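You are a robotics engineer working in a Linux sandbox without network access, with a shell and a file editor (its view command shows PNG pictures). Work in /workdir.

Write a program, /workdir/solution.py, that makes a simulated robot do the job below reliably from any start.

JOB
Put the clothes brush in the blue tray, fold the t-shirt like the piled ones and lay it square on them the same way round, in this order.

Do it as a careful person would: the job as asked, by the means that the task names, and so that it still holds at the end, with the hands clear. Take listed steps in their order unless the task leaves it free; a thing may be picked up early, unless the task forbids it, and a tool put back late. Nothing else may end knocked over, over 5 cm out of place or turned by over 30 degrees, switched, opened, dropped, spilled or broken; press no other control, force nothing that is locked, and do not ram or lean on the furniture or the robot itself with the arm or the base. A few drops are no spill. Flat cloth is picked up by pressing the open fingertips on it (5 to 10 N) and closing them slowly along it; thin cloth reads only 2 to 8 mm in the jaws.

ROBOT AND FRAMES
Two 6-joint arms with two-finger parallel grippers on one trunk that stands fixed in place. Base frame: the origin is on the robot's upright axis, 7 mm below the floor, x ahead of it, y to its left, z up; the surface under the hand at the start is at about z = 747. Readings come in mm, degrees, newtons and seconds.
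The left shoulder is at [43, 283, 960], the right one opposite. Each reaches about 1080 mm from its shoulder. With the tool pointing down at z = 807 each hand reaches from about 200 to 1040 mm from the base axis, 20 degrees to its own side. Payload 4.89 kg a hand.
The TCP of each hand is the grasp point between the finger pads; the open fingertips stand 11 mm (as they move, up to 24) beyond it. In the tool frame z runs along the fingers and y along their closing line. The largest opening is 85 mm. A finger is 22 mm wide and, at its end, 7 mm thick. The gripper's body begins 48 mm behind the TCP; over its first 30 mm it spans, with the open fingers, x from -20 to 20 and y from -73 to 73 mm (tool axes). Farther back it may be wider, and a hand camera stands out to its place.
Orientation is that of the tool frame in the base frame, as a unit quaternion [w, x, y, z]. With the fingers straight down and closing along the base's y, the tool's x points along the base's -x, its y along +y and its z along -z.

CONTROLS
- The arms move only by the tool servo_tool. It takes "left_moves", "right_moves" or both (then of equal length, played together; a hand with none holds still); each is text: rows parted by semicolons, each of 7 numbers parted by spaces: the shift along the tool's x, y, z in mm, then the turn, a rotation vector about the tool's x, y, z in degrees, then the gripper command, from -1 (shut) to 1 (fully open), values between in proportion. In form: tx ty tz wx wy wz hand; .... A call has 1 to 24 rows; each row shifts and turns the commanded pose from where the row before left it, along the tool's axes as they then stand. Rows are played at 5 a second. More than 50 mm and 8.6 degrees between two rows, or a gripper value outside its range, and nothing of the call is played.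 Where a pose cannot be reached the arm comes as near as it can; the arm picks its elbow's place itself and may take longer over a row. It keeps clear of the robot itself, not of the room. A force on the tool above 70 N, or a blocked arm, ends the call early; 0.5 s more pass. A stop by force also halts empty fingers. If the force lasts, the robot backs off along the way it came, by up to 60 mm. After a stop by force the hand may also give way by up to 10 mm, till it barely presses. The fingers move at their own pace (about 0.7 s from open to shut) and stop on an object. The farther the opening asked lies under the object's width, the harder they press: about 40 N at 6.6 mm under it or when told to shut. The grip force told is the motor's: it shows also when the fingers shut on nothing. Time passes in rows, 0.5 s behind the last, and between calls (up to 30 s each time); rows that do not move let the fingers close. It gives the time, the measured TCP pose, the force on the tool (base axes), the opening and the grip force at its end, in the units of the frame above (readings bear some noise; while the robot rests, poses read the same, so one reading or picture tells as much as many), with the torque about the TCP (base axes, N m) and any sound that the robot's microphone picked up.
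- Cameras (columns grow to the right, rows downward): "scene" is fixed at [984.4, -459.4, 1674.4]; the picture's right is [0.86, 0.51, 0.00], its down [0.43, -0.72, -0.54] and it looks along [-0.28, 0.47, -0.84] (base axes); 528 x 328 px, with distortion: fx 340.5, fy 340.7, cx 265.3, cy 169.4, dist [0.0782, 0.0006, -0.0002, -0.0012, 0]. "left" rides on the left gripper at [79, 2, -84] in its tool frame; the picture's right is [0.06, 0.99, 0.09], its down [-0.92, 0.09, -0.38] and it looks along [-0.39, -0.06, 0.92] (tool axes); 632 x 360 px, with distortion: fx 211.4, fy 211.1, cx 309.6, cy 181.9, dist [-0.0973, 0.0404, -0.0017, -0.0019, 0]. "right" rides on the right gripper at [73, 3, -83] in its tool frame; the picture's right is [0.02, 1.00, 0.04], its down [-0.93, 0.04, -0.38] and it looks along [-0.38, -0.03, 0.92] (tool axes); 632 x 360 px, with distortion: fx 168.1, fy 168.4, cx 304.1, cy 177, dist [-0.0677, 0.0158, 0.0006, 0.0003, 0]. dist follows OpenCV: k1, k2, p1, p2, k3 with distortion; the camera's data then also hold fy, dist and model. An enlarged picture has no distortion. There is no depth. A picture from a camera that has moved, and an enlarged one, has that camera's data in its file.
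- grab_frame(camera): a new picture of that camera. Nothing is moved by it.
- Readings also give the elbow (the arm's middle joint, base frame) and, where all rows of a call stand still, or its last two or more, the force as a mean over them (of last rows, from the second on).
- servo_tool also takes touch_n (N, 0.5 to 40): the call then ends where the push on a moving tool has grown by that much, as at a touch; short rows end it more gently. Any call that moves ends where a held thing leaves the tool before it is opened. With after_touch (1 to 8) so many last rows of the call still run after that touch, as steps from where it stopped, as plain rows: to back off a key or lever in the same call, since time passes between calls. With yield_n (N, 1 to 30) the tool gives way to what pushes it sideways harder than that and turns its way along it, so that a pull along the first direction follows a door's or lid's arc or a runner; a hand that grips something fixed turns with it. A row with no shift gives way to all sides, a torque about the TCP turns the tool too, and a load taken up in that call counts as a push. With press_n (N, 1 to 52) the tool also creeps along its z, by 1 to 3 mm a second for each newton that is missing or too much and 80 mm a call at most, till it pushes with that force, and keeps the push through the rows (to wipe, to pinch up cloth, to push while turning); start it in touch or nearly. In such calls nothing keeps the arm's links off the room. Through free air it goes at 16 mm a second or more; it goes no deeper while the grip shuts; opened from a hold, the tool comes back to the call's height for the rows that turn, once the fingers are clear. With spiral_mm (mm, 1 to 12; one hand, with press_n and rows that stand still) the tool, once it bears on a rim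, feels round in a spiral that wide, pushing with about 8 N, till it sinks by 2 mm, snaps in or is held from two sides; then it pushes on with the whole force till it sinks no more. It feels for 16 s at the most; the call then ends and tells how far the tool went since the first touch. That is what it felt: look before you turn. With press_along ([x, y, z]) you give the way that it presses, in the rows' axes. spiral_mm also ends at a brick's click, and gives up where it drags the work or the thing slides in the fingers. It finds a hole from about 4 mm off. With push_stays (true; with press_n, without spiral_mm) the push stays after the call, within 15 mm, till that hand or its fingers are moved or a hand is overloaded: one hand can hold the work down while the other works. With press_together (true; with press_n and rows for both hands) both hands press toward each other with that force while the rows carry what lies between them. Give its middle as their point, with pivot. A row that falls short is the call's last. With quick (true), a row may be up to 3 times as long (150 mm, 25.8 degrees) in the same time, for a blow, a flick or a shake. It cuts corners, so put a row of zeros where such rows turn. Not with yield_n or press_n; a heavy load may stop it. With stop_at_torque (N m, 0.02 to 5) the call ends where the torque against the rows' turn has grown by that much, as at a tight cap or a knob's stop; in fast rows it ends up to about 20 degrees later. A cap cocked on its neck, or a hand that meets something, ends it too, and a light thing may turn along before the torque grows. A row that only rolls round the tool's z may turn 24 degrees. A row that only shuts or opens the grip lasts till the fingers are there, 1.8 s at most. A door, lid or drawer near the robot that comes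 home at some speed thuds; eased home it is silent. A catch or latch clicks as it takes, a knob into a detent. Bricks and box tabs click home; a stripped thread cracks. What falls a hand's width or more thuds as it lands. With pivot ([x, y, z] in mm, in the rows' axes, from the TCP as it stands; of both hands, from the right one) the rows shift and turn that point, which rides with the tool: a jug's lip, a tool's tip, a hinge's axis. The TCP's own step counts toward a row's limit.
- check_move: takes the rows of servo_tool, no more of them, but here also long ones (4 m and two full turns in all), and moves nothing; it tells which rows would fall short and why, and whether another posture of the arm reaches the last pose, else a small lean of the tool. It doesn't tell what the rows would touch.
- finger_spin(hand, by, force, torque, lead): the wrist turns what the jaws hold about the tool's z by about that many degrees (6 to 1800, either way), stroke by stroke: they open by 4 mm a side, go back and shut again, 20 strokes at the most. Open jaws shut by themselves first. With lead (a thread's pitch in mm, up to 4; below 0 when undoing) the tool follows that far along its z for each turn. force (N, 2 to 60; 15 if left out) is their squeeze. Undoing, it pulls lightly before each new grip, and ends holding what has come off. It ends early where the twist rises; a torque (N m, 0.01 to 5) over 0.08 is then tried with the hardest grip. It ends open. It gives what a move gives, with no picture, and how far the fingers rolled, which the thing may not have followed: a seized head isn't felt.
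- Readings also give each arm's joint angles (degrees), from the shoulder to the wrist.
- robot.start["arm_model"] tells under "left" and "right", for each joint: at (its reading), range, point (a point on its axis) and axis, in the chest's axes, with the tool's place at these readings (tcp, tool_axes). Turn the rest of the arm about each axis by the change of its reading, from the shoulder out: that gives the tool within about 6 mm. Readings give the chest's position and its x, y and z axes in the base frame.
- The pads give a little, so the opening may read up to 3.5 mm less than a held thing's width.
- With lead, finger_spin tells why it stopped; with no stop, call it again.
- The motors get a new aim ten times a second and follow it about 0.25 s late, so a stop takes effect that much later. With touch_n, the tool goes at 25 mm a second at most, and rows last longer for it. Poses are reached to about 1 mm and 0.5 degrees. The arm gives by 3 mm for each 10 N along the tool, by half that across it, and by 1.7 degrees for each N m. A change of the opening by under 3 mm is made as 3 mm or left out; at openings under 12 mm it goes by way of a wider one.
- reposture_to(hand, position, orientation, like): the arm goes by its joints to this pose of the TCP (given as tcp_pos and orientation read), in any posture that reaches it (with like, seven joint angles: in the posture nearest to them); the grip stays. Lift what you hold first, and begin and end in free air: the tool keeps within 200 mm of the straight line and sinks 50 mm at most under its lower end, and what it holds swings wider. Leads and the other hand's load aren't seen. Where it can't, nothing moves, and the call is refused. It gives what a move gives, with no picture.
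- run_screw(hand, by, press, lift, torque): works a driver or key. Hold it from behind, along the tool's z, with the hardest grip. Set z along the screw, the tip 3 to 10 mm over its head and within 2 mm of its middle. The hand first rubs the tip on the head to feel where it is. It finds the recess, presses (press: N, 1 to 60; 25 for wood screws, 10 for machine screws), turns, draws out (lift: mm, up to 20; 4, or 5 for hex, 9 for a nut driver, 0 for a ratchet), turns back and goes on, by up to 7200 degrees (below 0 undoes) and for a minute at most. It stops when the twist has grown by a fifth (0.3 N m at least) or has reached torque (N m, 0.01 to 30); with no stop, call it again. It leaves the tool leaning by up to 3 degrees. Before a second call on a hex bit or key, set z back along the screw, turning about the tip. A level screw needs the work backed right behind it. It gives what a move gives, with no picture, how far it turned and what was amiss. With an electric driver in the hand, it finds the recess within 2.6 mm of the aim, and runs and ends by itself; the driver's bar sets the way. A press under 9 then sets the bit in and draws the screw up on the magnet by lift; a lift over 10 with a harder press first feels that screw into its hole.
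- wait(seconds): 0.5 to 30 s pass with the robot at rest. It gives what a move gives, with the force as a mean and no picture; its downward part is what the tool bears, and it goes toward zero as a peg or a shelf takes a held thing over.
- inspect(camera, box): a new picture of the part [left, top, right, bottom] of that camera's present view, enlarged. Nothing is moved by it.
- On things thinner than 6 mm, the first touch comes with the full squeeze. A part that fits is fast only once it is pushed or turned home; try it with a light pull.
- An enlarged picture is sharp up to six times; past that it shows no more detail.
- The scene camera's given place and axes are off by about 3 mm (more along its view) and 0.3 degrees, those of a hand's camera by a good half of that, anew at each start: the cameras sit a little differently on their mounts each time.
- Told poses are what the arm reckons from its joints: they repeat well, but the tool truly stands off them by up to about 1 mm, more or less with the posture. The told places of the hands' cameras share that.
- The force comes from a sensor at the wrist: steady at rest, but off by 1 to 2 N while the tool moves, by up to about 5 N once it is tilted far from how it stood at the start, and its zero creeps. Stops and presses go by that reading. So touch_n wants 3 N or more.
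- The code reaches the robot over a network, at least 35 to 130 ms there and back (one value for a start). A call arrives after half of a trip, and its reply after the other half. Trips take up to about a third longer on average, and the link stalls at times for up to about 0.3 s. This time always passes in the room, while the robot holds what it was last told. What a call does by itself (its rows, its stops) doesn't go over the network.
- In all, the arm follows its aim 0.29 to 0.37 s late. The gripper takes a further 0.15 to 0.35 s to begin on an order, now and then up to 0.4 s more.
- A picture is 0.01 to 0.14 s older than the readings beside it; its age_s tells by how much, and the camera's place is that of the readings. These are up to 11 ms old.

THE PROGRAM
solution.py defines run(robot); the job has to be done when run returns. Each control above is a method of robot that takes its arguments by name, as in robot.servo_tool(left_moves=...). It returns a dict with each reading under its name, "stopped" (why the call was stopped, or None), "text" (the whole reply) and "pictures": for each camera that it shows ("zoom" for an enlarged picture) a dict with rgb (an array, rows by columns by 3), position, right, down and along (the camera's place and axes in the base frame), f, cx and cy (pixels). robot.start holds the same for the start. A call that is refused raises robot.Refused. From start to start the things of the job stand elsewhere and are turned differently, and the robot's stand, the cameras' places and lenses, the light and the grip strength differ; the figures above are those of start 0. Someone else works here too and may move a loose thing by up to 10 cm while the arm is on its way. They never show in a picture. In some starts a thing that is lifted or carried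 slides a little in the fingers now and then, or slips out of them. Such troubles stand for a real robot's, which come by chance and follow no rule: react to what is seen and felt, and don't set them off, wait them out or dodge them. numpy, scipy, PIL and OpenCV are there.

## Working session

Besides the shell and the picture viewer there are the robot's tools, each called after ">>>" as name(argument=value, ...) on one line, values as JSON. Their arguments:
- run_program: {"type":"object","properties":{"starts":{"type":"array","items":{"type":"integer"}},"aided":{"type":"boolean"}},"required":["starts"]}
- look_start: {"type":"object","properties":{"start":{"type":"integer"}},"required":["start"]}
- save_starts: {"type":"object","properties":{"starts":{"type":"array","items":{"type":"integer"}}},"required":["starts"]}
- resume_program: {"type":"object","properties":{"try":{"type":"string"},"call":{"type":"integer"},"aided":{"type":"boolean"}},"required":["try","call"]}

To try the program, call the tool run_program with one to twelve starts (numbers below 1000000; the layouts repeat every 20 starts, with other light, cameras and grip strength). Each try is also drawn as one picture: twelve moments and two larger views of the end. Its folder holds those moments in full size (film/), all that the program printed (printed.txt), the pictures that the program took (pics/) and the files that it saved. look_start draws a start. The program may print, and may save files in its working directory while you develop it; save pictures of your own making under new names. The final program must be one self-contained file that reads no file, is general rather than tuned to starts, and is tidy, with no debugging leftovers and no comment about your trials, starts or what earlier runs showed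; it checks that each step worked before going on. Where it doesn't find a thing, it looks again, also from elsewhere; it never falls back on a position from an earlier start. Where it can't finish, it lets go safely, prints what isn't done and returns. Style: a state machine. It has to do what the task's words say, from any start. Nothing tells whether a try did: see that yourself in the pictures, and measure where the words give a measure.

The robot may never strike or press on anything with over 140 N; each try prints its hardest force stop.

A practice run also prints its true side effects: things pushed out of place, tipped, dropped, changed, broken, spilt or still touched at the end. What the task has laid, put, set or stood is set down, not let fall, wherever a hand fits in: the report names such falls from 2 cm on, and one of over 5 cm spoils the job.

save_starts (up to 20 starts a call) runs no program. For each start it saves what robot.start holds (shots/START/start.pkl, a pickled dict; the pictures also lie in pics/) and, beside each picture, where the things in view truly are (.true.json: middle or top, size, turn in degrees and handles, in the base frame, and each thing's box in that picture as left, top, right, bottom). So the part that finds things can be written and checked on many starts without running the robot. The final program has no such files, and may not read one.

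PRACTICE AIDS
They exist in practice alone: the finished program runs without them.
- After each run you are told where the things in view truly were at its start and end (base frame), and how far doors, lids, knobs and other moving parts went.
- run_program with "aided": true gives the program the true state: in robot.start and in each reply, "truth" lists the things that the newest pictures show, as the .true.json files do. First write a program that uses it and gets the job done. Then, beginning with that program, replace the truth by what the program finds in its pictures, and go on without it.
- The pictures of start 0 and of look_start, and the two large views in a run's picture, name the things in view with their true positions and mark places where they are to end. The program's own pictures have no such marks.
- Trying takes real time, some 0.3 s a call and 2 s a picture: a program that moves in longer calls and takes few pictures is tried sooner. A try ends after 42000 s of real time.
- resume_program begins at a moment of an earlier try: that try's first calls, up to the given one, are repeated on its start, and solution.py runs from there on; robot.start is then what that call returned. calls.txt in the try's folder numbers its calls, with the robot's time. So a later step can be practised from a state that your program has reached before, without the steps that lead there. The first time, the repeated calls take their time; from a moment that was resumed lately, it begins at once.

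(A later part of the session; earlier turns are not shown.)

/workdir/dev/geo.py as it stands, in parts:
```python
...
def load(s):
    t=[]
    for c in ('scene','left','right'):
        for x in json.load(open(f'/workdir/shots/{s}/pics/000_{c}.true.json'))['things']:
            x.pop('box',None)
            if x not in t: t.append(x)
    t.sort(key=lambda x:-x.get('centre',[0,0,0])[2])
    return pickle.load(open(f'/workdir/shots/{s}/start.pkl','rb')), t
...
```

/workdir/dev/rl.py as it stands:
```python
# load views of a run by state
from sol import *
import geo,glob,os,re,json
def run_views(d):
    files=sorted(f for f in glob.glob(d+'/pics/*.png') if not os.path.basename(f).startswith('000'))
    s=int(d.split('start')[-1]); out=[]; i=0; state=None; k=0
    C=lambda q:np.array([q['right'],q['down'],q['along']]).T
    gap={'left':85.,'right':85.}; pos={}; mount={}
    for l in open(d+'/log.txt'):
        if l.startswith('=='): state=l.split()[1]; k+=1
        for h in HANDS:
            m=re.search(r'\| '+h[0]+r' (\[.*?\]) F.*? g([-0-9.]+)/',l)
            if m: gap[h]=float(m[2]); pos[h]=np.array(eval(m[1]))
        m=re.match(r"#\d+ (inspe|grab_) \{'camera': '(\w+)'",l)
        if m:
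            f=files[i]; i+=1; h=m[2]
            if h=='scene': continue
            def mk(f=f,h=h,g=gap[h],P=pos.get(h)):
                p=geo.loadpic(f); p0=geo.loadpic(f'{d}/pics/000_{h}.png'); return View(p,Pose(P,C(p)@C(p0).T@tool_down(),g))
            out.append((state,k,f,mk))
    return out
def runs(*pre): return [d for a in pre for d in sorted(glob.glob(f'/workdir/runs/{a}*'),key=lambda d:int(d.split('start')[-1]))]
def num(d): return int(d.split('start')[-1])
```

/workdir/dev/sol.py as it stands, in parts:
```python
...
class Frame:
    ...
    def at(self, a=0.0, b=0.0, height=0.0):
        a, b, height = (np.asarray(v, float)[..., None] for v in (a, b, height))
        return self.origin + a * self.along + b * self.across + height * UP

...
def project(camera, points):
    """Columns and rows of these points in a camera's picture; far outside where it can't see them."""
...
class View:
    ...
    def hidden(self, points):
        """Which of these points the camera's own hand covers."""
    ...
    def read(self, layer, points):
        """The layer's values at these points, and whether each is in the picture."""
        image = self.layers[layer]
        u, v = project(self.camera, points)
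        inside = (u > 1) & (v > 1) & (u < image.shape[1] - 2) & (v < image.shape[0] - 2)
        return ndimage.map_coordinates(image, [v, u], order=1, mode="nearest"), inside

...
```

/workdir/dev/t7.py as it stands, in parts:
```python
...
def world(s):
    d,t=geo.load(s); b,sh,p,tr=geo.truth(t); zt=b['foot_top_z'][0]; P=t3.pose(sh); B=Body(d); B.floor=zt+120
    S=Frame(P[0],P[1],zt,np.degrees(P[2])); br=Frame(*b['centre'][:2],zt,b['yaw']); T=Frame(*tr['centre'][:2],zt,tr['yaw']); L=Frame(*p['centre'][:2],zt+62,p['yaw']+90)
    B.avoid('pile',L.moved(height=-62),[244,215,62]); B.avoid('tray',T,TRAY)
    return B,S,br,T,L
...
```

View /workdir/dev/sheet.png

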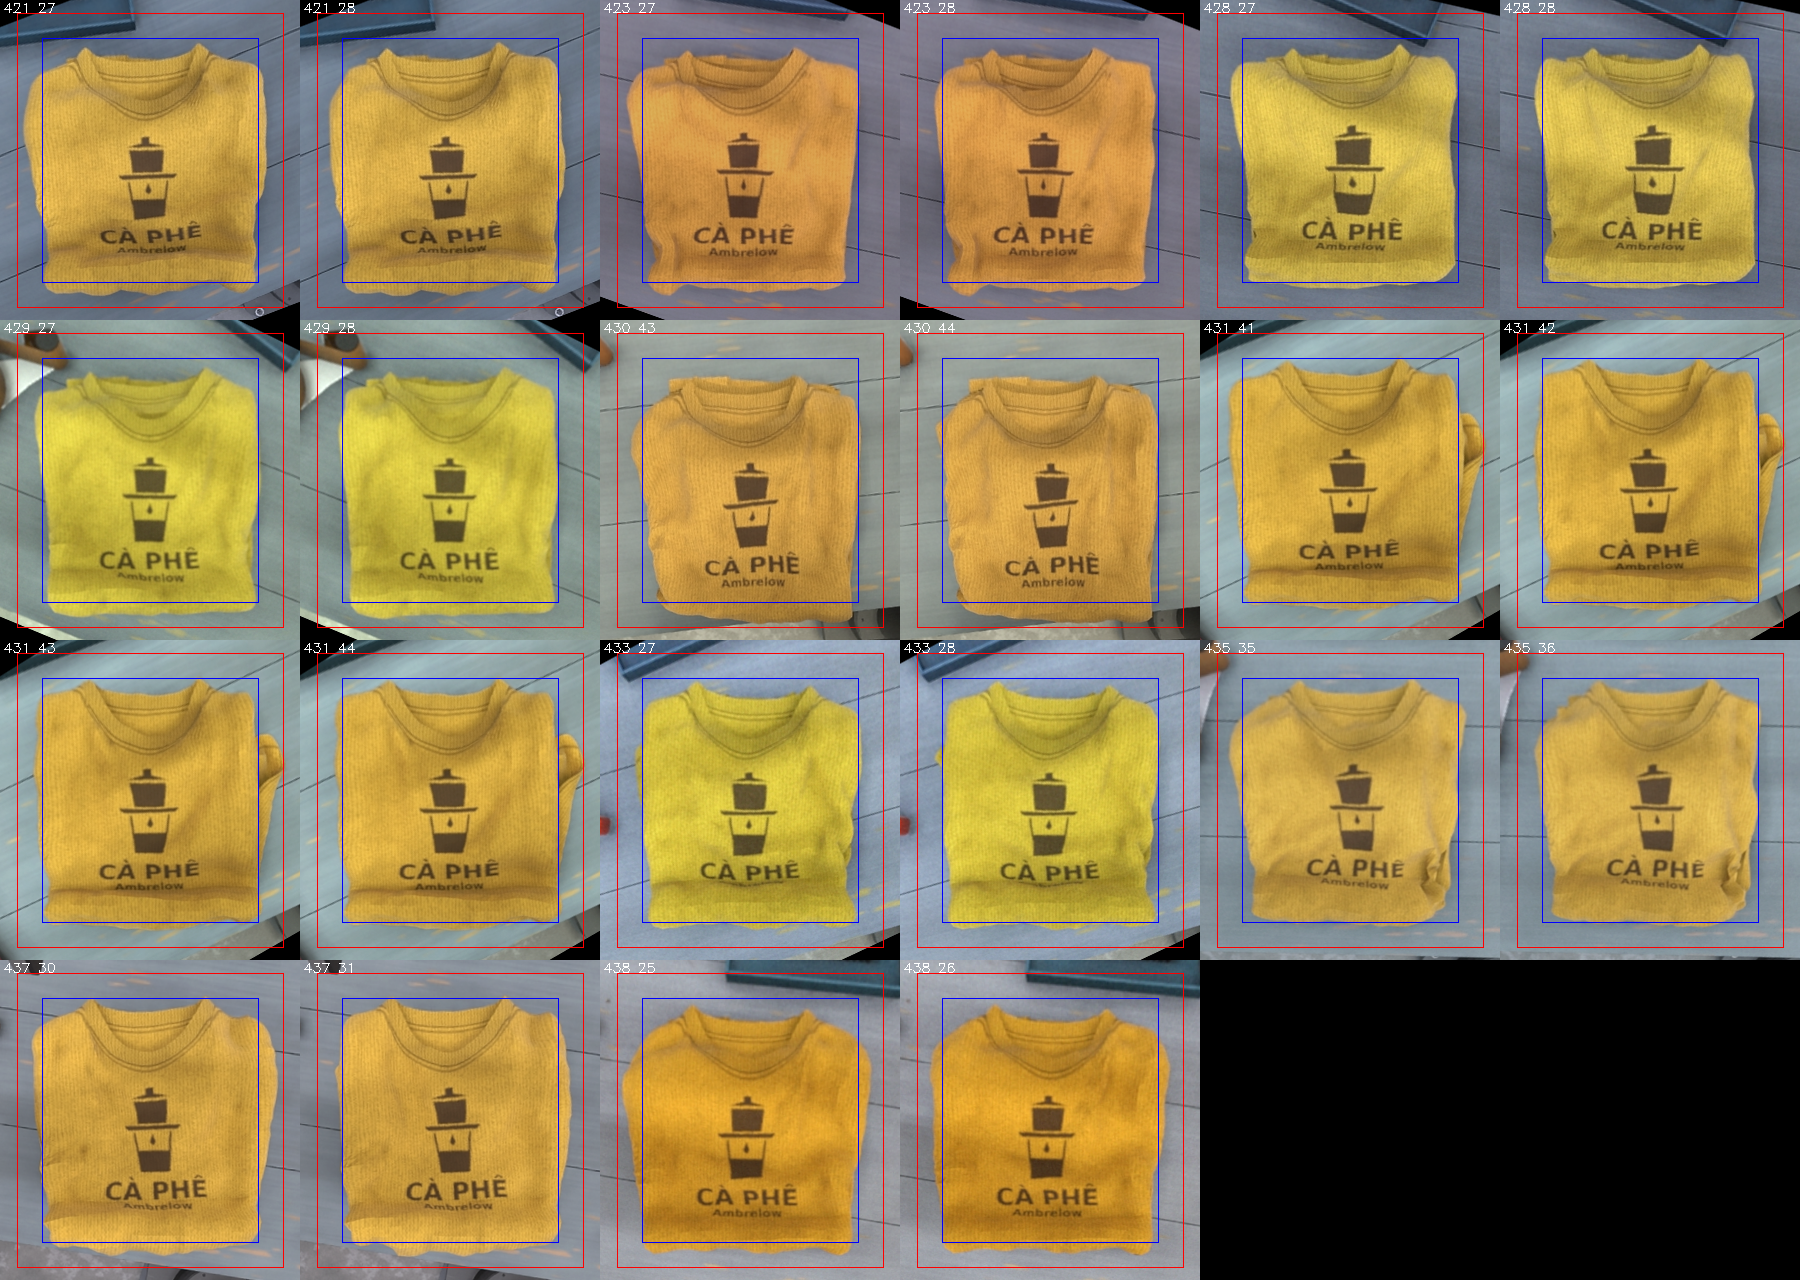

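```bash
cd /workdir; python3 dev/seq.py after 021; for s in 422 425; do echo == $s; cat runs/021_start$s/notes.txt | head -40; ls runs/021_start$s/pics; grep '=>' runs/021_start$s/log.txt | tail -3; done
```

```text
== 422
== survey
   ~ fit_outline ((319 -91 745 -0.8), 0.86)
   ~ find_print (476 335 800 10.3)
== feel_table
== look_for_brush
   ~ fit_outline ((736 357 762 83.1), 0.5)
   ~ fit_outline ((746 347 762 82.5), 1.0)
== finish
000_left.json
000_left.png
000_right.json
000_right.png
000_scene.json
000_scene.png
003_zoom.json
003_zoom.png
004_zoom.json
004_zoom.png
013_zoom.json
013_zoom.png
017_zoom.json
017_zoom.png
020_zoom.json
020_zoom.png
021_zoom.json
021_zoom.png
025_zoom.json
025_zoom.png
028_zoom.json
028_zoom.png
029_zoom.json
029_zoom.png
033_zoom.json
033_zoom.png
037_zoom.json
037_zoom.png
   => feel_table shirt (319 -91 741 -0.8) pile (475 329 800 10.3) tray None brush None table 742.9
   => look_for_brush shirt (319 -91 741 -0.8) pile (475 329 800 10.3) tray (746 347 743 82.5) brush None table 742.9
   => finish shirt (319 -91 741 -0.8) pile (475 329 800 10.3) tray (746 347 743 82.5) brush None table 742.9
== 425
== survey
   ~ fit_outline ((263 21 751 5.9), 0.8)
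   ~ find_print (351 434 810 2.6)
== feel_table
== look_for_brush
   ~ fit_outline ((630 497 768 103.6), 1.0)
   ~ fit_outline ((635 502 768 103.0), 1.0)
== finish
000_left.json
000_left.png
000_right.json
000_right.png
000_scene.json
000_scene.png
003_left.json
003_left.png
004_zoom.json
004_zoom.png
013_zoom.json
013_zoom.png
017_left.json
017_left.png
018_zoom.json
018_zoom.png
021_left.json
021_left.png
022_zoom.json
022_zoom.png
026_zoom.json
026_zoom.png
029_left.json
029_left.png
030_zoom.json
030_zoom.png
034_left.json
034_left.png
035_zoom.json
035_zoom.png
038_zoom.json
038_zoom.png
042_left.json
042_left.png
043_zoom.json
043_zoom.png
046_left.json
046_left.png
047_zoom.json
047_zoom.png
051_zoom.json
051_zoom.png
055_zoom.json
055_zoom.png
   => feel_table shirt (263 21 747 5.9) pile (349 428 810 2.6) tray None brush None table 749.2
   => look_for_brush shirt (263 21 747 5.9) pile (349 428 810 2.6) tray (635 502 749 103.0) brush None table 749.2
   => finish shirt (263 21 747 5.9) pile (349 428 810 2.6) tray (635 502 749 103.0) brush None table 749.2
```

View /workdir/dev/sheet.png

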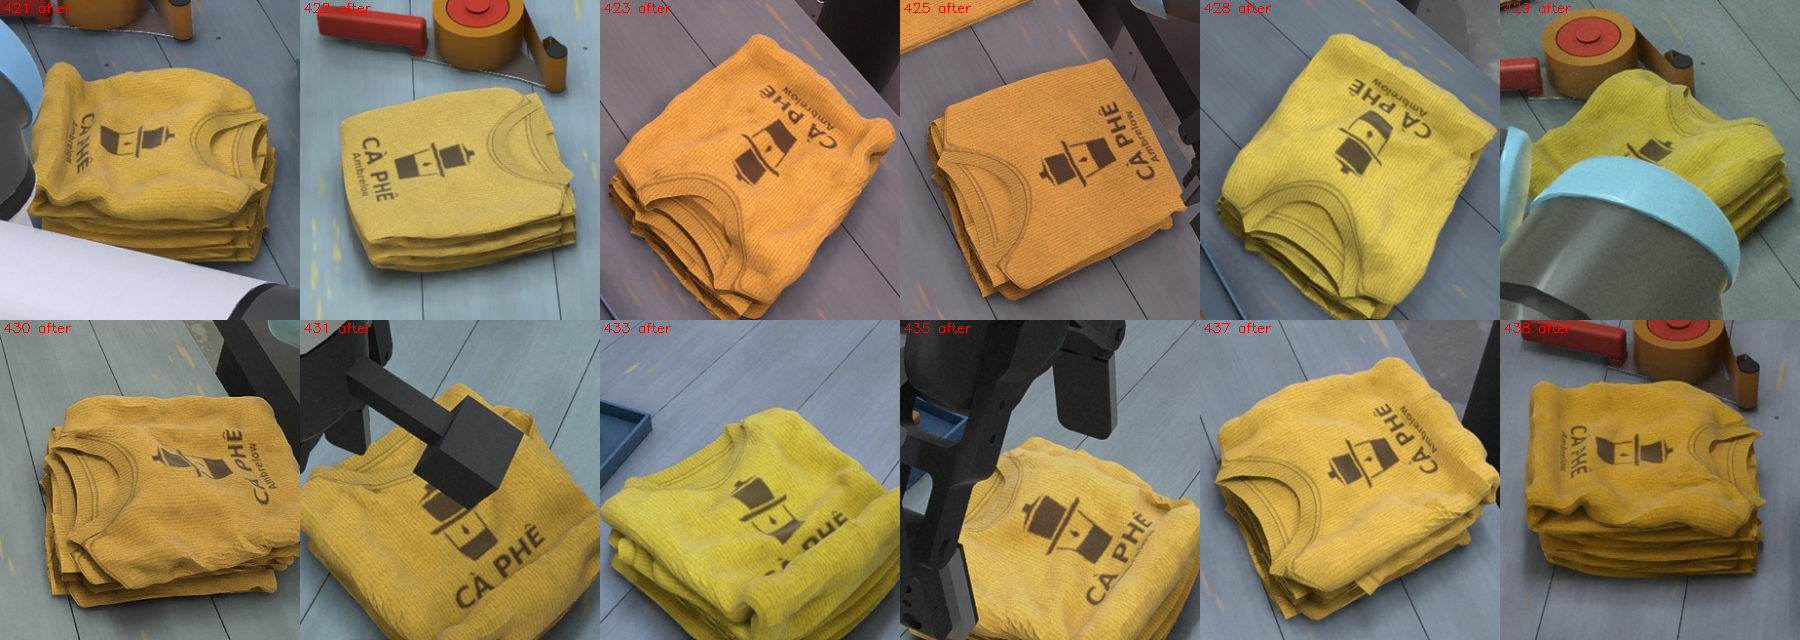

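```bash
cd /workdir/dev; cat > t9.py <<'EOF'
from rl import *
import sys
tiles=[]
for d in runs('021_start422','021_start425'):
    V=run_views(d)
    for st,k,f,mk in V[:7]:
        if os.path.basename(f)[:3] not in ('017','025','026','004'): continue
        v=mk(); rgb=v.camera['rgb']
        L=np.dstack([v.layers['brown'],v.layers['yellow'],v.layers['blue']])*255
        print(f,rgb.shape)
        t=np.hstack([cv2.resize(x,(450,300),interpolation=cv2.INTER_AREA) for x in (rgb,L.astype('u1'))]); tiles.append(t)
while len(tiles)%2: tiles.append(tiles[0]*0)
cv2.imwrite('sheet2.png',np.vstack([np.hstack(tiles[i:i+2]) for i in range(0,len(tiles),2)])[:,:,::-1])
EOF
python3 t9.py
```

```text
/workdir/runs/021_start422/pics/004_zoom.png (357, 632, 3)
/workdir/runs/021_start422/pics/017_zoom.png (357, 632, 3)
/workdir/runs/021_start422/pics/025_zoom.png (357, 632, 3)
/workdir/runs/021_start425/pics/004_zoom.png (357, 632, 3)
/workdir/runs/021_start425/pics/017_left.png (360, 632, 3)
```

View /workdir/dev/sheet2.png

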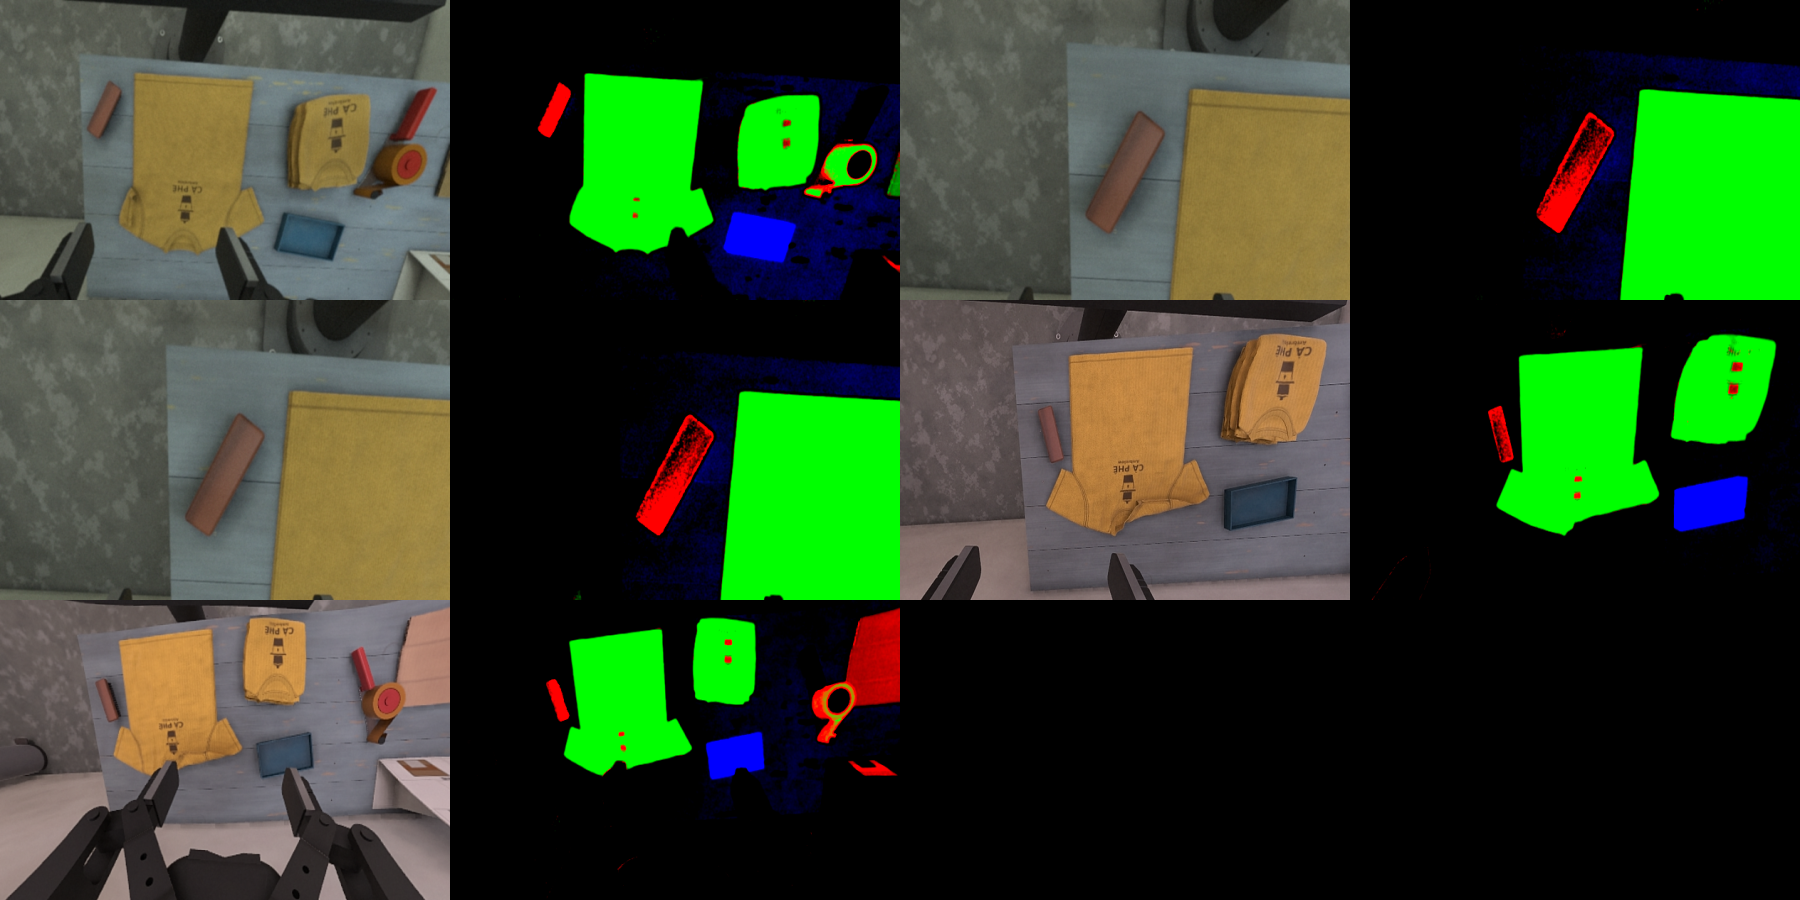

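```bash
cd /workdir/dev; cat t7.py | head -30; ls ../shots/2 ../shots/2/* | head -20; python3 - <<'EOF'
import json,glob
for f in sorted(glob.glob('/workdir/shots/2/**/*scene*.true.json',recursive=True)):
    for t in json.load(open(f)) if isinstance(json.load(open(f)),list) else json.load(open(f)).get('things'): print(str(t)[:250])
EOF
ls ../runs | tr '\n' ' '
```

```text
from sol import *
import geo,t3,time
def world(s):
    d,t=geo.load(s); b,sh,p,tr=geo.truth(t); zt=b['foot_top_z'][0]; P=t3.pose(sh); B=Body(d); B.floor=zt+120
    S=Frame(P[0],P[1],zt,np.degrees(P[2])); br=Frame(*b['centre'][:2],zt,b['yaw']); T=Frame(*tr['centre'][:2],zt,tr['yaw']); L=Frame(*p['centre'][:2],zt+62,p['yaw']+90)
    B.avoid('pile',L.moved(height=-62),[244,215,62]); B.avoid('tray',T,TRAY)
    return B,S,br,T,L
def ln(pose,f): z=pose.rot[:,2]; return '%d/%d'%(round(np.degrees(np.arctan2(z@f.along,-z[2]))),round(np.degrees(np.arcsin(z@f.across))))
if __name__=='__main__':
  for s in range(20):
    B,S,br,T,L=world(s); t=time.time()
    pl=plan_brush(B,br,T); r=B.room_for(pl); h=list(pl[0])[0]; out=f'{s:2d} brush {h[0]} {ln(pl[0][h],br)} r{r:.0f}'
    for side in (1,-1):
        pl=plan_side_fold(B,S,side); r=B.room_for(pl); out+=f' | s{side} '+' '.join(ln(pl[0][h],S) for h in HANDS)+f' far={list(pl[0])[0][0]} r{r:.0f}'
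    pl=plan_cross_fold(B,S,L); r=B.room_for(pl); out+=' | x '+', '.join(' '.join(ln(st[h],f) for h in HANDS) for st,f in zip(pl,(S,S,L,L)))+f' r{r:.0f} {B.room_along(pl):.0f}'
    print(out,'%.1fs'%(time.time()-t))
../shots/2/start.pkl

../shots/2:
pics
start.pkl

../shots/2/pics:
000_left.json
000_left.png
000_left.true.json
000_right.json
000_right.png
000_right.true.json
000_scene.json
000_scene.png
000_scene.true.json
{'name': 'clothes brush', 'centre': [415.0, -359.0, 760.0], 'size': [140.0, 44.0, 35.0], 'yaw': -31.0, 'tilt': 0, 'foot_top_z': [742.0, 777.0], 'box': [320, 94, 356, 119]}
{'name': 'blue tray', 'top': [743.0, 349.0, 747.0], 'size': [198.0, 108.0], 'yaw': -97.0}
{'name': 'yellow t-shirt', 'centre': [580.0, -91.0, 745.0], 'corners': [[321.0, 92.0, 744.0], [319.0, -273.0, 745.0], [729.0, -314.0, 749.0], [710.0, 179.0, 745.0]], 'top_z': 775.0, 'own_corners': [[321.0, 92.0, 744.0], [319.0, -273.0, 745.0], [724.0
{'name': 'folded yellow t-shirt', 'centre': [473.0, 331.0, 794.0], 'size': [215.0, 244.0, 21.0], 'yaw': -80.0, 'tilt': 0, 'foot_top_z': [784.0, 805.0], 'box': [214, 195, 315, 263]}
{'name': 'folded yellow t-shirt', 'centre': [479.0, 331.0, 773.0], 'size': [215.0, 244.0, 21.0], 'yaw': -79.0, 'tilt': 0, 'foot_top_z': [761.0, 785.0], 'box': [216, 215, 315, 266]}
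{'name': 'folded yellow t-shirt', 'centre': [484.0, 338.0, 753.0], 'size': [215.0, 244.0, 21.0], 'yaw': -82.0, 'tilt': 0, 'foot_top_z': [741.0, 765.0], 'box': [212, 252, 307, 275]}
{'name': 'blue tray', 'centre': [743.0, 349.0, 754.0], 'size': [210.0, 120.0, 24.0], 'yaw': -97.0, 'tilt': 0, 'foot_top_z': [742.0, 766.0], 'box': [121, 187, 207, 260]}
002_start14 003_start14 005_start0 005_start2 005_start5 006_start0 006_start1 006_start10 006_start11 006_start2 006_start3 006_start4 006_start5 006_start6 006_start7 006_start8 006_start9 007_start13 007_start14 007_start15 007_start16 007_start18 007_start19 008_start14 009_start11 010_start0 011_start0 012_start43 012_start45 012_start66 012_start70 012_start87 012_start99 013_start43 014_start114 014_start134 014_start154 014_start174 014_start194 014_start254 015_start274 015_start294 015_start314 015_start334 015_start354 016_start134 017_start401 017_start402 017_start404 017_start405 017_start406 017_start408 017_start409 017_start411 017_start412 017_start413 017_start415 017_start416 018_start408 019_start408 020_start408 021_start421 021_start422 021_start423 021_start425 021_start428 021_start429 021_start430 021_start431 021_start433 021_start435 021_start437 021_start438 
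```

```bash
cd /workdir/dev; cat > t10.py <<'EOF'
from rl import *
from t7 import world
np.set_printoptions(precision=2,suppress=True,linewidth=200)
def col(v,pts):
    log=np.log(cv2.GaussianBlur(np.float32(v.camera['rgb']),(0,0),.7)+6); pts=pts.reshape(-1,3)
    u,w=project(v.camera,pts); ok=(u>1)&(w>1)&(u<log.shape[1]-2)&(w<log.shape[0]-2)&~v.hidden(pts)
    if ok.sum()<3: return None
    c=log[w[ok].round().astype(int),u[ok].round().astype(int)]
    return np.c_[c[:,0]-c[:,1],c[:,1]-c[:,2],c[:,:2].mean(1)]
def grid(f,a,b,h): return f.at(*np.meshgrid(np.linspace(*a,12),np.linspace(*b,8)),h)
f2=lambda c:'   --      ' if c is None else '%5.2f %5.2f'%tuple(c[:2])
for d in runs('017','021'):
    s=num(d); B,S,br,T,L=world(s%20)
    zt=float(re.findall(r'table ([0-9.]+)',open(d+'/log.txt').read())[-1]); dz=zt-S.origin[2]
    V=[v for v in run_views(d)]
    first=[v for v in V if v[0]=='survey'][1:2]+[v for v in V if v[0]=='look_for_brush'][1:2]+[v for v in V if v[0]=='grasp_brush'][:1]
    out=f'{s}'
    for st,k,f,mk in first:
        v=mk(); tb=[c for c in (col(v,grid(br,(-90,90),(34,40),dz)),col(v,grid(br,(-90,90),(-40,-34),dz)),col(v,grid(S,(60,220),(205,235),dz))) if c is not None]
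        tb=np.vstack(tb); tb=tb[(tb[:,0]+tb[:,1]<.2)]; tb=np.median(tb,0)
        bb=col(v,grid(br,(-50,50),(-12,12),33+dz))-tb
        cl=col(v,grid(S,(20,200),(-170,-100),4+dz)); 
        log=np.log(cv2.GaussianBlur(np.float32(v.camera['rgb']),(0,0),.7)+6)
        red, green, light = log[..., 0] - log[..., 1], log[..., 1] - log[..., 2], log[..., :2].mean(-1)
        plain = (np.abs(red + green) < 0.35) & (light > np.percentile(light, 90) - 1.2)
        ref=np.array([np.median(red[plain]),np.median(green[plain])])-tb[:2]
        out+=f' | ref {f2(ref)} br {f2(np.percentile(bb,10,axis=0))} ..{f2(np.percentile(bb,90,axis=0))}'
        if st=='survey': out+=f' tab {f2(tb)} cl {f2(np.median(cl,0)-tb)}'
    print(out)
EOF
python3 t10.py
```

```text
401 | ref  0.01  0.01 br  0.33  0.25 .. 0.36  0.30 tab -0.09 -0.02 cl  0.23  0.97 | ref  0.08  0.02 br  0.30  0.19 .. 0.37  0.29
402 | ref  0.04  0.08 br  0.26  0.32 .. 0.30  0.40 tab -0.01 -0.06 cl  0.15  0.89 | ref  0.06  0.10 br  0.24  0.23 .. 0.30  0.35 | ref  0.05  0.08 br  0.26  0.20 .. 0.36  0.33
404 | ref  0.09  0.07 br  0.34  0.31 .. 0.39  0.41 tab -0.12 -0.04 cl  0.30  0.93 | ref  0.09  0.07 br  0.34  0.30 .. 0.39  0.41 | ref  0.07  0.06 br  0.35  0.35 .. 0.39  0.41
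405 | ref  0.08  0.11 br  0.41  0.17 .. 0.44  0.21 tab -0.02 -0.11 cl  0.29  1.14 | ref  0.07  0.09 br  0.40  0.17 .. 0.45  0.23 | ref  0.06  0.08 br  0.41  0.28 .. 0.45  0.36
406 | ref  0.06  0.05 br  0.36  0.15 .. 0.39  0.19 tab -0.06 -0.04 cl  0.27  0.56 | ref  0.08  0.05 br  0.36  0.15 .. 0.44  0.24 | ref  0.02  0.04 br  0.27  0.10 .. 0.37  0.17
408 | ref  0.05  0.05 br  0.39  0.29 .. 0.43  0.34 tab -0.04  0.04 cl  0.19  1.05 | ref  0.07  0.09 br  0.37  0.24 .. 0.41  0.29 | ref  0.05  0.06 br  0.39  0.19 .. 0.44  0.26
409 | ref  0.07  0.06 br  0.35  0.17 .. 0.40  0.23 tab -0.06  0.05 cl  0.23  0.75 | ref  0.10  0.06 br  0.34  0.14 .. 0.39  0.20 | ref  0.03  0.02 br  0.36  0.23 .. 0.44  0.34
411 | ref  0.07  0.03 br  0.33  0.26 .. 0.36  0.32 tab -0.08 -0.08 cl  0.27  0.72 | ref  0.07  0.02 br  0.33  0.24 .. 0.37  0.34 | ref  0.00  0.00 br  0.31  0.33 .. 0.38  0.53
412 | ref  0.03  0.05 br  0.34  0.39 .. 0.38  0.51 tab -0.07 -0.09 cl  0.31  0.96 | ref  0.03  0.05 br  0.31  0.34 .. 0.37  0.47 | ref  0.04  0.07 br  0.36  0.47 .. 0.40  0.63
413 | ref  0.05  0.01 br  0.41  0.10 .. 0.46  0.15 tab -0.21  0.03 cl  0.34  0.82 | ref  0.08  0.01 br  0.39  0.10 .. 0.45  0.15
415 | ref  0.03  0.01 br  0.38  0.20 .. 0.41  0.25 tab -0.12 -0.08 cl  0.21  1.10 | ref  0.03  0.01 br  0.35  0.19 .. 0.41  0.25 | ref  0.03  0.01 br  0.34  0.20 .. 0.41  0.30
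416 | ref  0.07  0.08 br  0.35  0.16 .. 0.40  0.22 tab  0.01 -0.13 cl  0.27  1.07 | ref  0.06  0.07 br  0.31  0.16 .. 0.38  0.22 | ref  0.04  0.06 br  0.33  0.20 .. 0.40  0.28
421 | ref  0.06  0.02 br  0.35  0.22 .. 0.38  0.27 tab -0.03 -0.03 cl  0.31  0.90 | ref  0.08  0.03 br  0.32  0.18 .. 0.36  0.26 | ref  0.08  0.02 br  0.33  0.20 .. 0.39  0.29
422 | ref  0.04  0.07 br  0.41  0.18 .. 0.47  0.23 tab -0.11 -0.00 cl  0.27  0.69 | ref  0.06  0.09 br  0.37  0.13 .. 0.47  0.22
423 | ref  0.05  0.05 br  0.38  0.36 .. 0.41  0.42 tab -0.02 -0.13 cl  0.31  0.81 | ref  0.06  0.06 br  0.34  0.28 .. 0.38  0.36 | ref  0.06  0.07 br  0.37  0.37 .. 0.41  0.45
425 | ref  0.05  0.05 br  0.34  0.09 .. 0.39  0.12 tab  0.06 -0.07 cl  0.30  0.74 | ref  0.06  0.06 br  0.37  0.13 .. 0.42  0.17
428 | ref  0.05  0.08 br  0.34  0.24 .. 0.41  0.32 tab -0.06 -0.08 cl  0.20  0.92 | ref  0.06  0.09 br  0.35  0.22 .. 0.40  0.30 | ref  0.06  0.07 br  0.45  0.31 .. 0.50  0.41
429 | ref  0.03  0.05 br  0.30  0.22 .. 0.33  0.28 tab -0.09  0.07 cl  0.18  0.95 | ref  0.04  0.10 br  0.29  0.20 .. 0.33  0.26 | ref  0.03  0.06 br  0.25  0.15 .. 0.34  0.24
430 | ref  0.03  0.02 br  0.38  0.40 .. 0.41  0.49 tab -0.07  0.03 cl  0.31  0.73 | ref  0.06  0.06 br  0.35  0.31 .. 0.42  0.50 | ref  0.02  0.02 br  0.37  0.35 .. 0.45  0.53
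431 | ref  0.07  0.05 br  0.34  0.31 .. 0.37  0.39 tab -0.13 -0.01 cl  0.32  0.85 | ref  0.09  0.06 br  0.33  0.30 .. 0.38  0.38 | ref  0.01  0.01 br  0.32  0.32 .. 0.37  0.43
433 | ref  0.06  0.09 br  0.39  0.40 .. 0.43  0.51 tab -0.06 -0.08 cl  0.20  1.15 | ref  0.07  0.13 br  0.38  0.36 .. 0.43  0.46 | ref  0.06  0.06 br  0.37  0.27 .. 0.45  0.37
435 | ref  0.05  0.03 br  0.32  0.21 .. 0.34  0.26 tab -0.14  0.04 cl  0.28  0.69 | ref  0.05  0.03 br  0.32  0.19 .. 0.35  0.28 | ref  0.05  0.03 br  0.38  0.24 .. 0.44  0.33
437 | ref  0.06  0.02 br  0.36  0.16 .. 0.39  0.21 tab -0.07 -0.07 cl  0.27  0.88 | ref  0.07  0.03 br  0.33  0.13 .. 0.38  0.19 | ref  0.07  0.03 br  0.33  0.13 .. 0.42  0.21
438 | ref  0.06  0.07 br  0.41  0.31 .. 0.45  0.37 tab  0.02  0.00 cl  0.30  0.85 | ref  0.07  0.08 br  0.39  0.31 .. 0.45  0.41 | ref  0.06  0.04 br  0.37  0.23 .. 0.49  0.45
```

```bash
cd /workdir/dev; cat > t11.py <<'EOF'
from rl import *
tiles=[]
for d in runs('017','021'):
    V=[v for v in run_views(d) if v[0]=='survey'][:2]; out=str(num(d))
    for st,k,f,mk in V:
        v=mk(); log=np.log(cv2.GaussianBlur(np.float32(v.camera['rgb']),(0,0),.7)+6)
        red, green, light = log[..., 0] - log[..., 1], log[..., 1] - log[..., 2], log[..., :2].mean(-1)
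        plain = (np.abs(red + green) < 0.35) & (light > np.percentile(light, 90) - 1.2)
        red=red-np.median(red[plain]); green=green-np.median(green[plain])
        m=cv2.erode(np.uint8((red>.5)&(green<.3)),np.ones((3,3),'u1'))>0
        if m.sum()>5: out+=' | n%4d red %s green %s'%(m.sum(),np.percentile(red[m],[2,20,50,90]).round(2),np.percentile(green[m],[10,50,90]).round(2))
    print(out)
EOF
python3 t11.py
```

```text
401 | n 157 red [0.57 0.65 0.68 0.73] green [0.2  0.24 0.28] | n   6 red [0.66 0.69 0.71 0.76] green [0.23 0.26 0.28]
402 | n1114 red [0.63 0.72 0.77 0.88] green [-0.15 -0.12 -0.09] | n2349 red [0.77 0.88 0.94 0.99] green [-0.1  -0.08 -0.06]
404 | n 283 red [0.81 0.89 0.92 0.96] green [0.2  0.24 0.28]
405 | n1204 red [0.71 0.87 0.97 1.03] green [-0.    0.01  0.03]
406 | n 338 red [0.78 0.82 0.89 0.98] green [0.14 0.22 0.28] | n  30 red [0.77 0.83 0.91 0.95] green [0.11 0.19 0.23]
408
409 | n1932 red [0.71 0.81 0.85 0.89] green [0.04 0.07 0.1 ] | n2377 red [0.72 0.79 0.84 0.87] green [0.02 0.05 0.08]
411 | n 239 red [0.74 0.8  0.84 0.93] green [0.17 0.22 0.25] | n 188 red [0.76 0.78 0.81 0.91] green [0.19 0.22 0.26]
412 | n 998 red [0.8  0.86 0.91 0.97] green [0.06 0.1  0.13] | n1202 red [0.81 0.91 0.98 1.06] green [0.06 0.1  0.17]
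413 | n 209 red [0.52 0.75 0.99 1.05] green [0.12 0.23 0.27] | n 451 red [0.74 0.84 0.89 0.99] green [0.14 0.18 0.23]
415 | n 929 red [0.7  0.81 0.89 0.96] green [0.08 0.11 0.14] | n1224 red [0.74 0.87 0.95 1.03] green [0.07 0.1  0.15]
416 | n1699 red [0.77 0.93 1.03 1.11] green [-0.01  0.03  0.05]
421 | n2105 red [0.84 1.   1.07 1.11] green [0.08 0.14 0.16] | n1583 red [0.89 1.01 1.08 1.12] green [0.09 0.13 0.18]
422 | n1218 red [0.75 0.86 0.91 1.03] green [0.   0.03 0.09] | n1921 red [0.88 1.   1.1  1.16] green [0.07 0.12 0.16]
423 | n1531 red [0.7  0.82 0.9  0.97] green [0.01 0.02 0.05] | n2769 red [0.78 0.96 1.02 1.07] green [0.02 0.06 0.08]
425 | n1336 red [0.75 0.87 0.95 1.  ] green [-0.08 -0.07 -0.05]
428 | n 775 red [0.77 0.84 0.91 0.97] green [0.16 0.21 0.24] | n1183 red [0.79 0.86 0.92 0.98] green [0.19 0.23 0.28]
429 | n1354 red [0.72 0.8  0.84 0.88] green [0.07 0.1  0.12] | n 310 red [0.7  0.78 0.9  0.94] green [0.05 0.12 0.16]
430 | n1164 red [0.81 0.94 1.01 1.06] green [-0.12 -0.11 -0.09]
431 | n 991 red [0.65 0.72 0.79 0.83] green [-0.16 -0.14 -0.1 ] | n  71 red [0.7  0.76 0.82 0.88] green [-0.16 -0.14 -0.11]
433 | n 642 red [0.84 0.92 1.04 1.1 ] green [-0.07 -0.05 -0.01] | n1020 red [0.71 0.88 1.1  1.13] green [0.1  0.23 0.25]
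435 | n 851 red [0.65 0.72 0.8  0.85] green [-0.06 -0.04 -0.02] | n1373 red [0.64 0.76 0.82 0.86] green [-0.07 -0.06 -0.03]
437 | n1181 red [0.61 0.66 0.7  0.77] green [0.1  0.12 0.14] | n1742 red [0.74 0.82 0.88 0.91] green [-0.01  0.02  0.04]
438 | n1118 red [0.64 0.71 0.76 0.83] green [0.02 0.05 0.09] | n1003 red [0.7  0.79 0.84 0.89] green [-0.06 -0.03  0.01]
```

```bash
cd /workdir/dev; cat > t12.py <<'EOF'
from rl import *
from t7 import world
exec(open('t10.py').read().split("for d in runs")[0])
for d in runs('017','021'):
    s=num(d); B,S,br,T,L=world(s%20)
    zt=float(re.findall(r'table ([0-9.]+)',open(d+'/log.txt').read())[-1]); dz=zt-S.origin[2]
    V=[v for v in run_views(d)]
    first=[v for v in V if v[0]=='survey'][:2]+[v for v in V if v[0]=='look_for_brush'][:1]+[v for v in V if v[0]=='carry_brush'][-1:]
    out=f'{s}'
    for st,k,f,mk in first:
        v=mk(); tb=[c for c in (col(v,grid(T,(-110,110),(80,90),dz)),col(v,grid(T,(-110,110),(-90,-80),dz)),col(v,grid(T,(125,135),(-60,60),dz)),col(v,grid(T,(-135,-125),(-60,60),dz))) if c is not None]
        tb=np.vstack(tb); tb=tb[(tb[:,0]+tb[:,1]<.2)]; tb=np.median(tb,0)
        bb=col(v,grid(T,(-90,90),(-45,45),5+dz))
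        if bb is None: out+=' | hidden'; continue
        bb=bb-tb; bl=-bb[:,:2].sum(1); li=bb[bl>0,2]; bl=bl[bl>0]
        log=np.log(cv2.GaussianBlur(np.float32(v.camera['rgb']),(0,0),.7)+6)
        red, green, light = log[..., 0] - log[..., 1], log[..., 1] - log[..., 2], log[..., :2].mean(-1)
        plain = (np.abs(red + green) < 0.35) & (light > np.percentile(light, 90) - 1.2)
        ref=np.array([np.median(red[plain]),np.median(green[plain])])-tb[:2]
        r2=np.percentile((red+green)[plain],25)-tb[:2].sum()
        out+=' | ref %5.2f %5.2f tray %.2f %.2f li %.2f'%(ref.sum(),r2,*np.percentile(bl,[10,50]),np.median(li))
    print(out)
EOF
python3 t12.py; grep -h -B0 -A0 'bare_area\|== carry\|== fold_side\|== lift' ../runs/021_start{431,430,421,433}/notes.txt | tr '\n' ' ' | sed 's/   ~ bare_area//g'
```

```text
401 | ref  0.10  0.01 tray 0.30 0.39 li -0.12 | ref  0.05  0.02 tray 0.43 0.50 li -0.23 | ref  0.00 -0.01 tray 0.28 0.36 li -0.19
402 | ref  0.21  0.05 tray 0.36 0.43 li -0.53 | ref  0.18  0.03 tray 0.42 0.51 li -0.61 | ref -0.00 -0.02 tray 0.27 0.35 li -0.54 | ref  0.06 -0.01 tray 0.25 0.32 li -0.75
404 | ref  0.22  0.04 tray 0.25 0.32 li -0.47 | ref  0.23  0.06 tray 0.34 0.41 li -0.56 | ref  0.21  0.03 tray 0.25 0.32 li -0.48 | ref  0.02 -0.03 tray 0.19 0.29 li -0.57
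405 | ref  0.06  0.02 tray 0.20 0.27 li -0.36 | ref  0.23  0.06 tray 0.33 0.39 li -0.43 | ref  0.00 -0.01 tray 0.13 0.23 li -0.29 | ref -0.00 -0.02 tray 0.12 0.17 li -0.28
406 | ref  0.16  0.02 tray 0.29 0.35 li -0.39 | ref  0.16  0.05 tray 0.33 0.38 li -0.46 | ref -0.01 -0.02 tray 0.23 0.30 li -0.45 | ref  0.01 -0.01 tray 0.17 0.21 li -0.45
408 | ref  0.18  0.03 tray 0.34 0.40 li -0.47 | ref  0.15  0.02 tray 0.42 0.49 li -0.55 | ref -0.00 -0.01 tray 0.24 0.33 li -0.46 | ref  0.00 -0.01 tray 0.18 0.25 li -0.65
409 | ref  0.06  0.01 tray 0.27 0.33 li -0.37 | ref  0.16  0.02 tray 0.35 0.41 li -0.44 | ref -0.01 -0.02 tray 0.21 0.27 li -0.44 | ref -0.00 -0.03 tray 0.21 0.30 li -0.48
411 | ref  0.04  0.01 tray 0.29 0.37 li -0.16 | ref  0.12  0.03 tray 0.38 0.46 li -0.26 | ref  0.00 -0.00 tray 0.23 0.32 li -0.18 | ref  0.01 -0.00 tray 0.22 0.30 li -0.38
412 | ref  0.08  0.01 tray 0.34 0.44 li -0.27 | ref  0.10  0.03 tray 0.43 0.51 li -0.34 | ref  0.01 -0.00 tray 0.20 0.37 li -0.23 | ref  0.03  0.00 tray 0.21 0.35 li -0.42
413 | ref  0.03  0.01 tray 0.31 0.41 li -0.36 | ref  0.07  0.01 tray 0.44 0.53 li -0.46 | ref  0.01  0.00 tray 0.26 0.34 li -0.36
415 | ref  0.03  0.01 tray 0.33 0.39 li -0.31 | ref  0.05  0.02 tray 0.36 0.43 li -0.35 | ref  0.01 -0.00 tray 0.23 0.33 li -0.31 | ref  0.03  0.01 tray 0.14 0.26 li -0.52
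416 | ref  0.18  0.03 tray 0.30 0.36 li -0.41 | ref  0.20  0.06 tray 0.37 0.44 li -0.48 | ref -0.00 -0.01 tray 0.20 0.29 li -0.43 | ref  0.01 -0.01 tray 0.18 0.26 li -0.51
421 | ref  0.02  0.00 tray 0.18 0.25 li -0.25 | ref  0.10  0.01 tray 0.29 0.34 li -0.37 | ref  0.00 -0.00 tray 0.17 0.24 li -0.30 | ref  0.01 -0.00 tray 0.12 0.15 li -0.28
422 | ref  0.20  0.04 tray 0.30 0.37 li -0.37 | ref  0.18  0.04 tray 0.37 0.44 li -0.45 | ref -0.00 -0.02 tray 0.21 0.29 li -0.38
423 | ref  0.13  0.02 tray 0.31 0.38 li -0.23 | ref  0.15  0.03 tray 0.39 0.46 li -0.32 | ref  0.00 -0.00 tray 0.21 0.30 li -0.20 | ref  0.02  0.01 tray 0.23 0.26 li -0.78
425 | ref  0.14  0.01 tray 0.26 0.33 li -0.43 | ref  0.14  0.03 tray 0.36 0.43 li -0.52 | ref -0.00 -0.02 tray 0.20 0.29 li -0.37
428 | ref  0.18  0.04 tray 0.19 0.26 li -0.22 | ref  0.18  0.03 tray 0.27 0.32 li -0.30 | ref  0.00 -0.01 tray 0.13 0.21 li -0.24 | ref  0.04 -0.01 tray 0.12 0.20 li -0.41
429 | ref  0.07  0.01 tray 0.24 0.31 li -0.24 | ref  0.11  0.02 tray 0.31 0.37 li -0.33 | ref -0.00 -0.01 tray 0.19 0.25 li -0.27 | ref -0.00 -0.02 tray 0.19 0.23 li -0.38
430 | ref  0.12  0.02 tray 0.28 0.35 li -0.21 | ref  0.08  0.02 tray 0.37 0.45 li -0.26 | ref  0.00 -0.00 tray 0.23 0.31 li -0.24 | ref  0.01 -0.00 tray 0.20 0.29 li -0.53
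431 | ref  0.16  0.02 tray 0.16 0.22 li -0.47 | ref  0.17  0.02 tray 0.25 0.32 li -0.57 | ref -0.00 -0.02 tray 0.12 0.19 li -0.54 | ref -0.00 -0.02 tray 0.11 0.16 li -0.65
433 | ref  0.20  0.04 tray 0.21 0.27 li -0.32 | ref  0.20  0.04 tray 0.31 0.37 li -0.40 | ref  0.01 -0.00 tray 0.17 0.24 li -0.33 | ref  0.03  0.00 tray 0.13 0.21 li -0.69
435 | ref  0.11  0.04 tray 0.39 0.45 li -0.36 | ref  0.11  0.04 tray 0.39 0.45 li -0.44 | ref  0.01 -0.00 tray 0.29 0.38 li -0.35 | ref  0.04  0.00 tray 0.22 0.29 li -0.52
437 | ref  0.04  0.01 tray 0.27 0.34 li -0.36 | ref  0.11  0.03 tray 0.34 0.40 li -0.41 | ref  0.01  0.00 tray 0.22 0.33 li -0.39 | ref  0.00 -0.01 tray 0.15 0.24 li -0.55
438 | ref  0.18  0.03 tray 0.36 0.43 li -0.42 | ref  0.17  0.04 tray 0.34 0.42 li -0.46 | ref -0.01 -0.02 tray 0.25 0.33 li -0.35 | ref  0.01 -0.01 tray 0.15 0.20 li -0.45
== carry_brush  3573 -- == carry_brush  3159 -- == carry_brush  3555 -- == fold_side  216 -- == fold_side  0 -- == lift_strip  0 -- == carry_brush  0 -- == fold_side  2691 -- == fold_side  2673 -- == fold_side  2673 -- == fold_side  2691 -- == fold_side  0 -- == lift_strip  0 -- == carry_brush  0 -- == fold_side  0 -- == fold_side  0 -- == lift_strip  0 -- == carry_brush  936 -- == fold_side  0 -- == fold_side  0 -- == lift_strip  0 
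```

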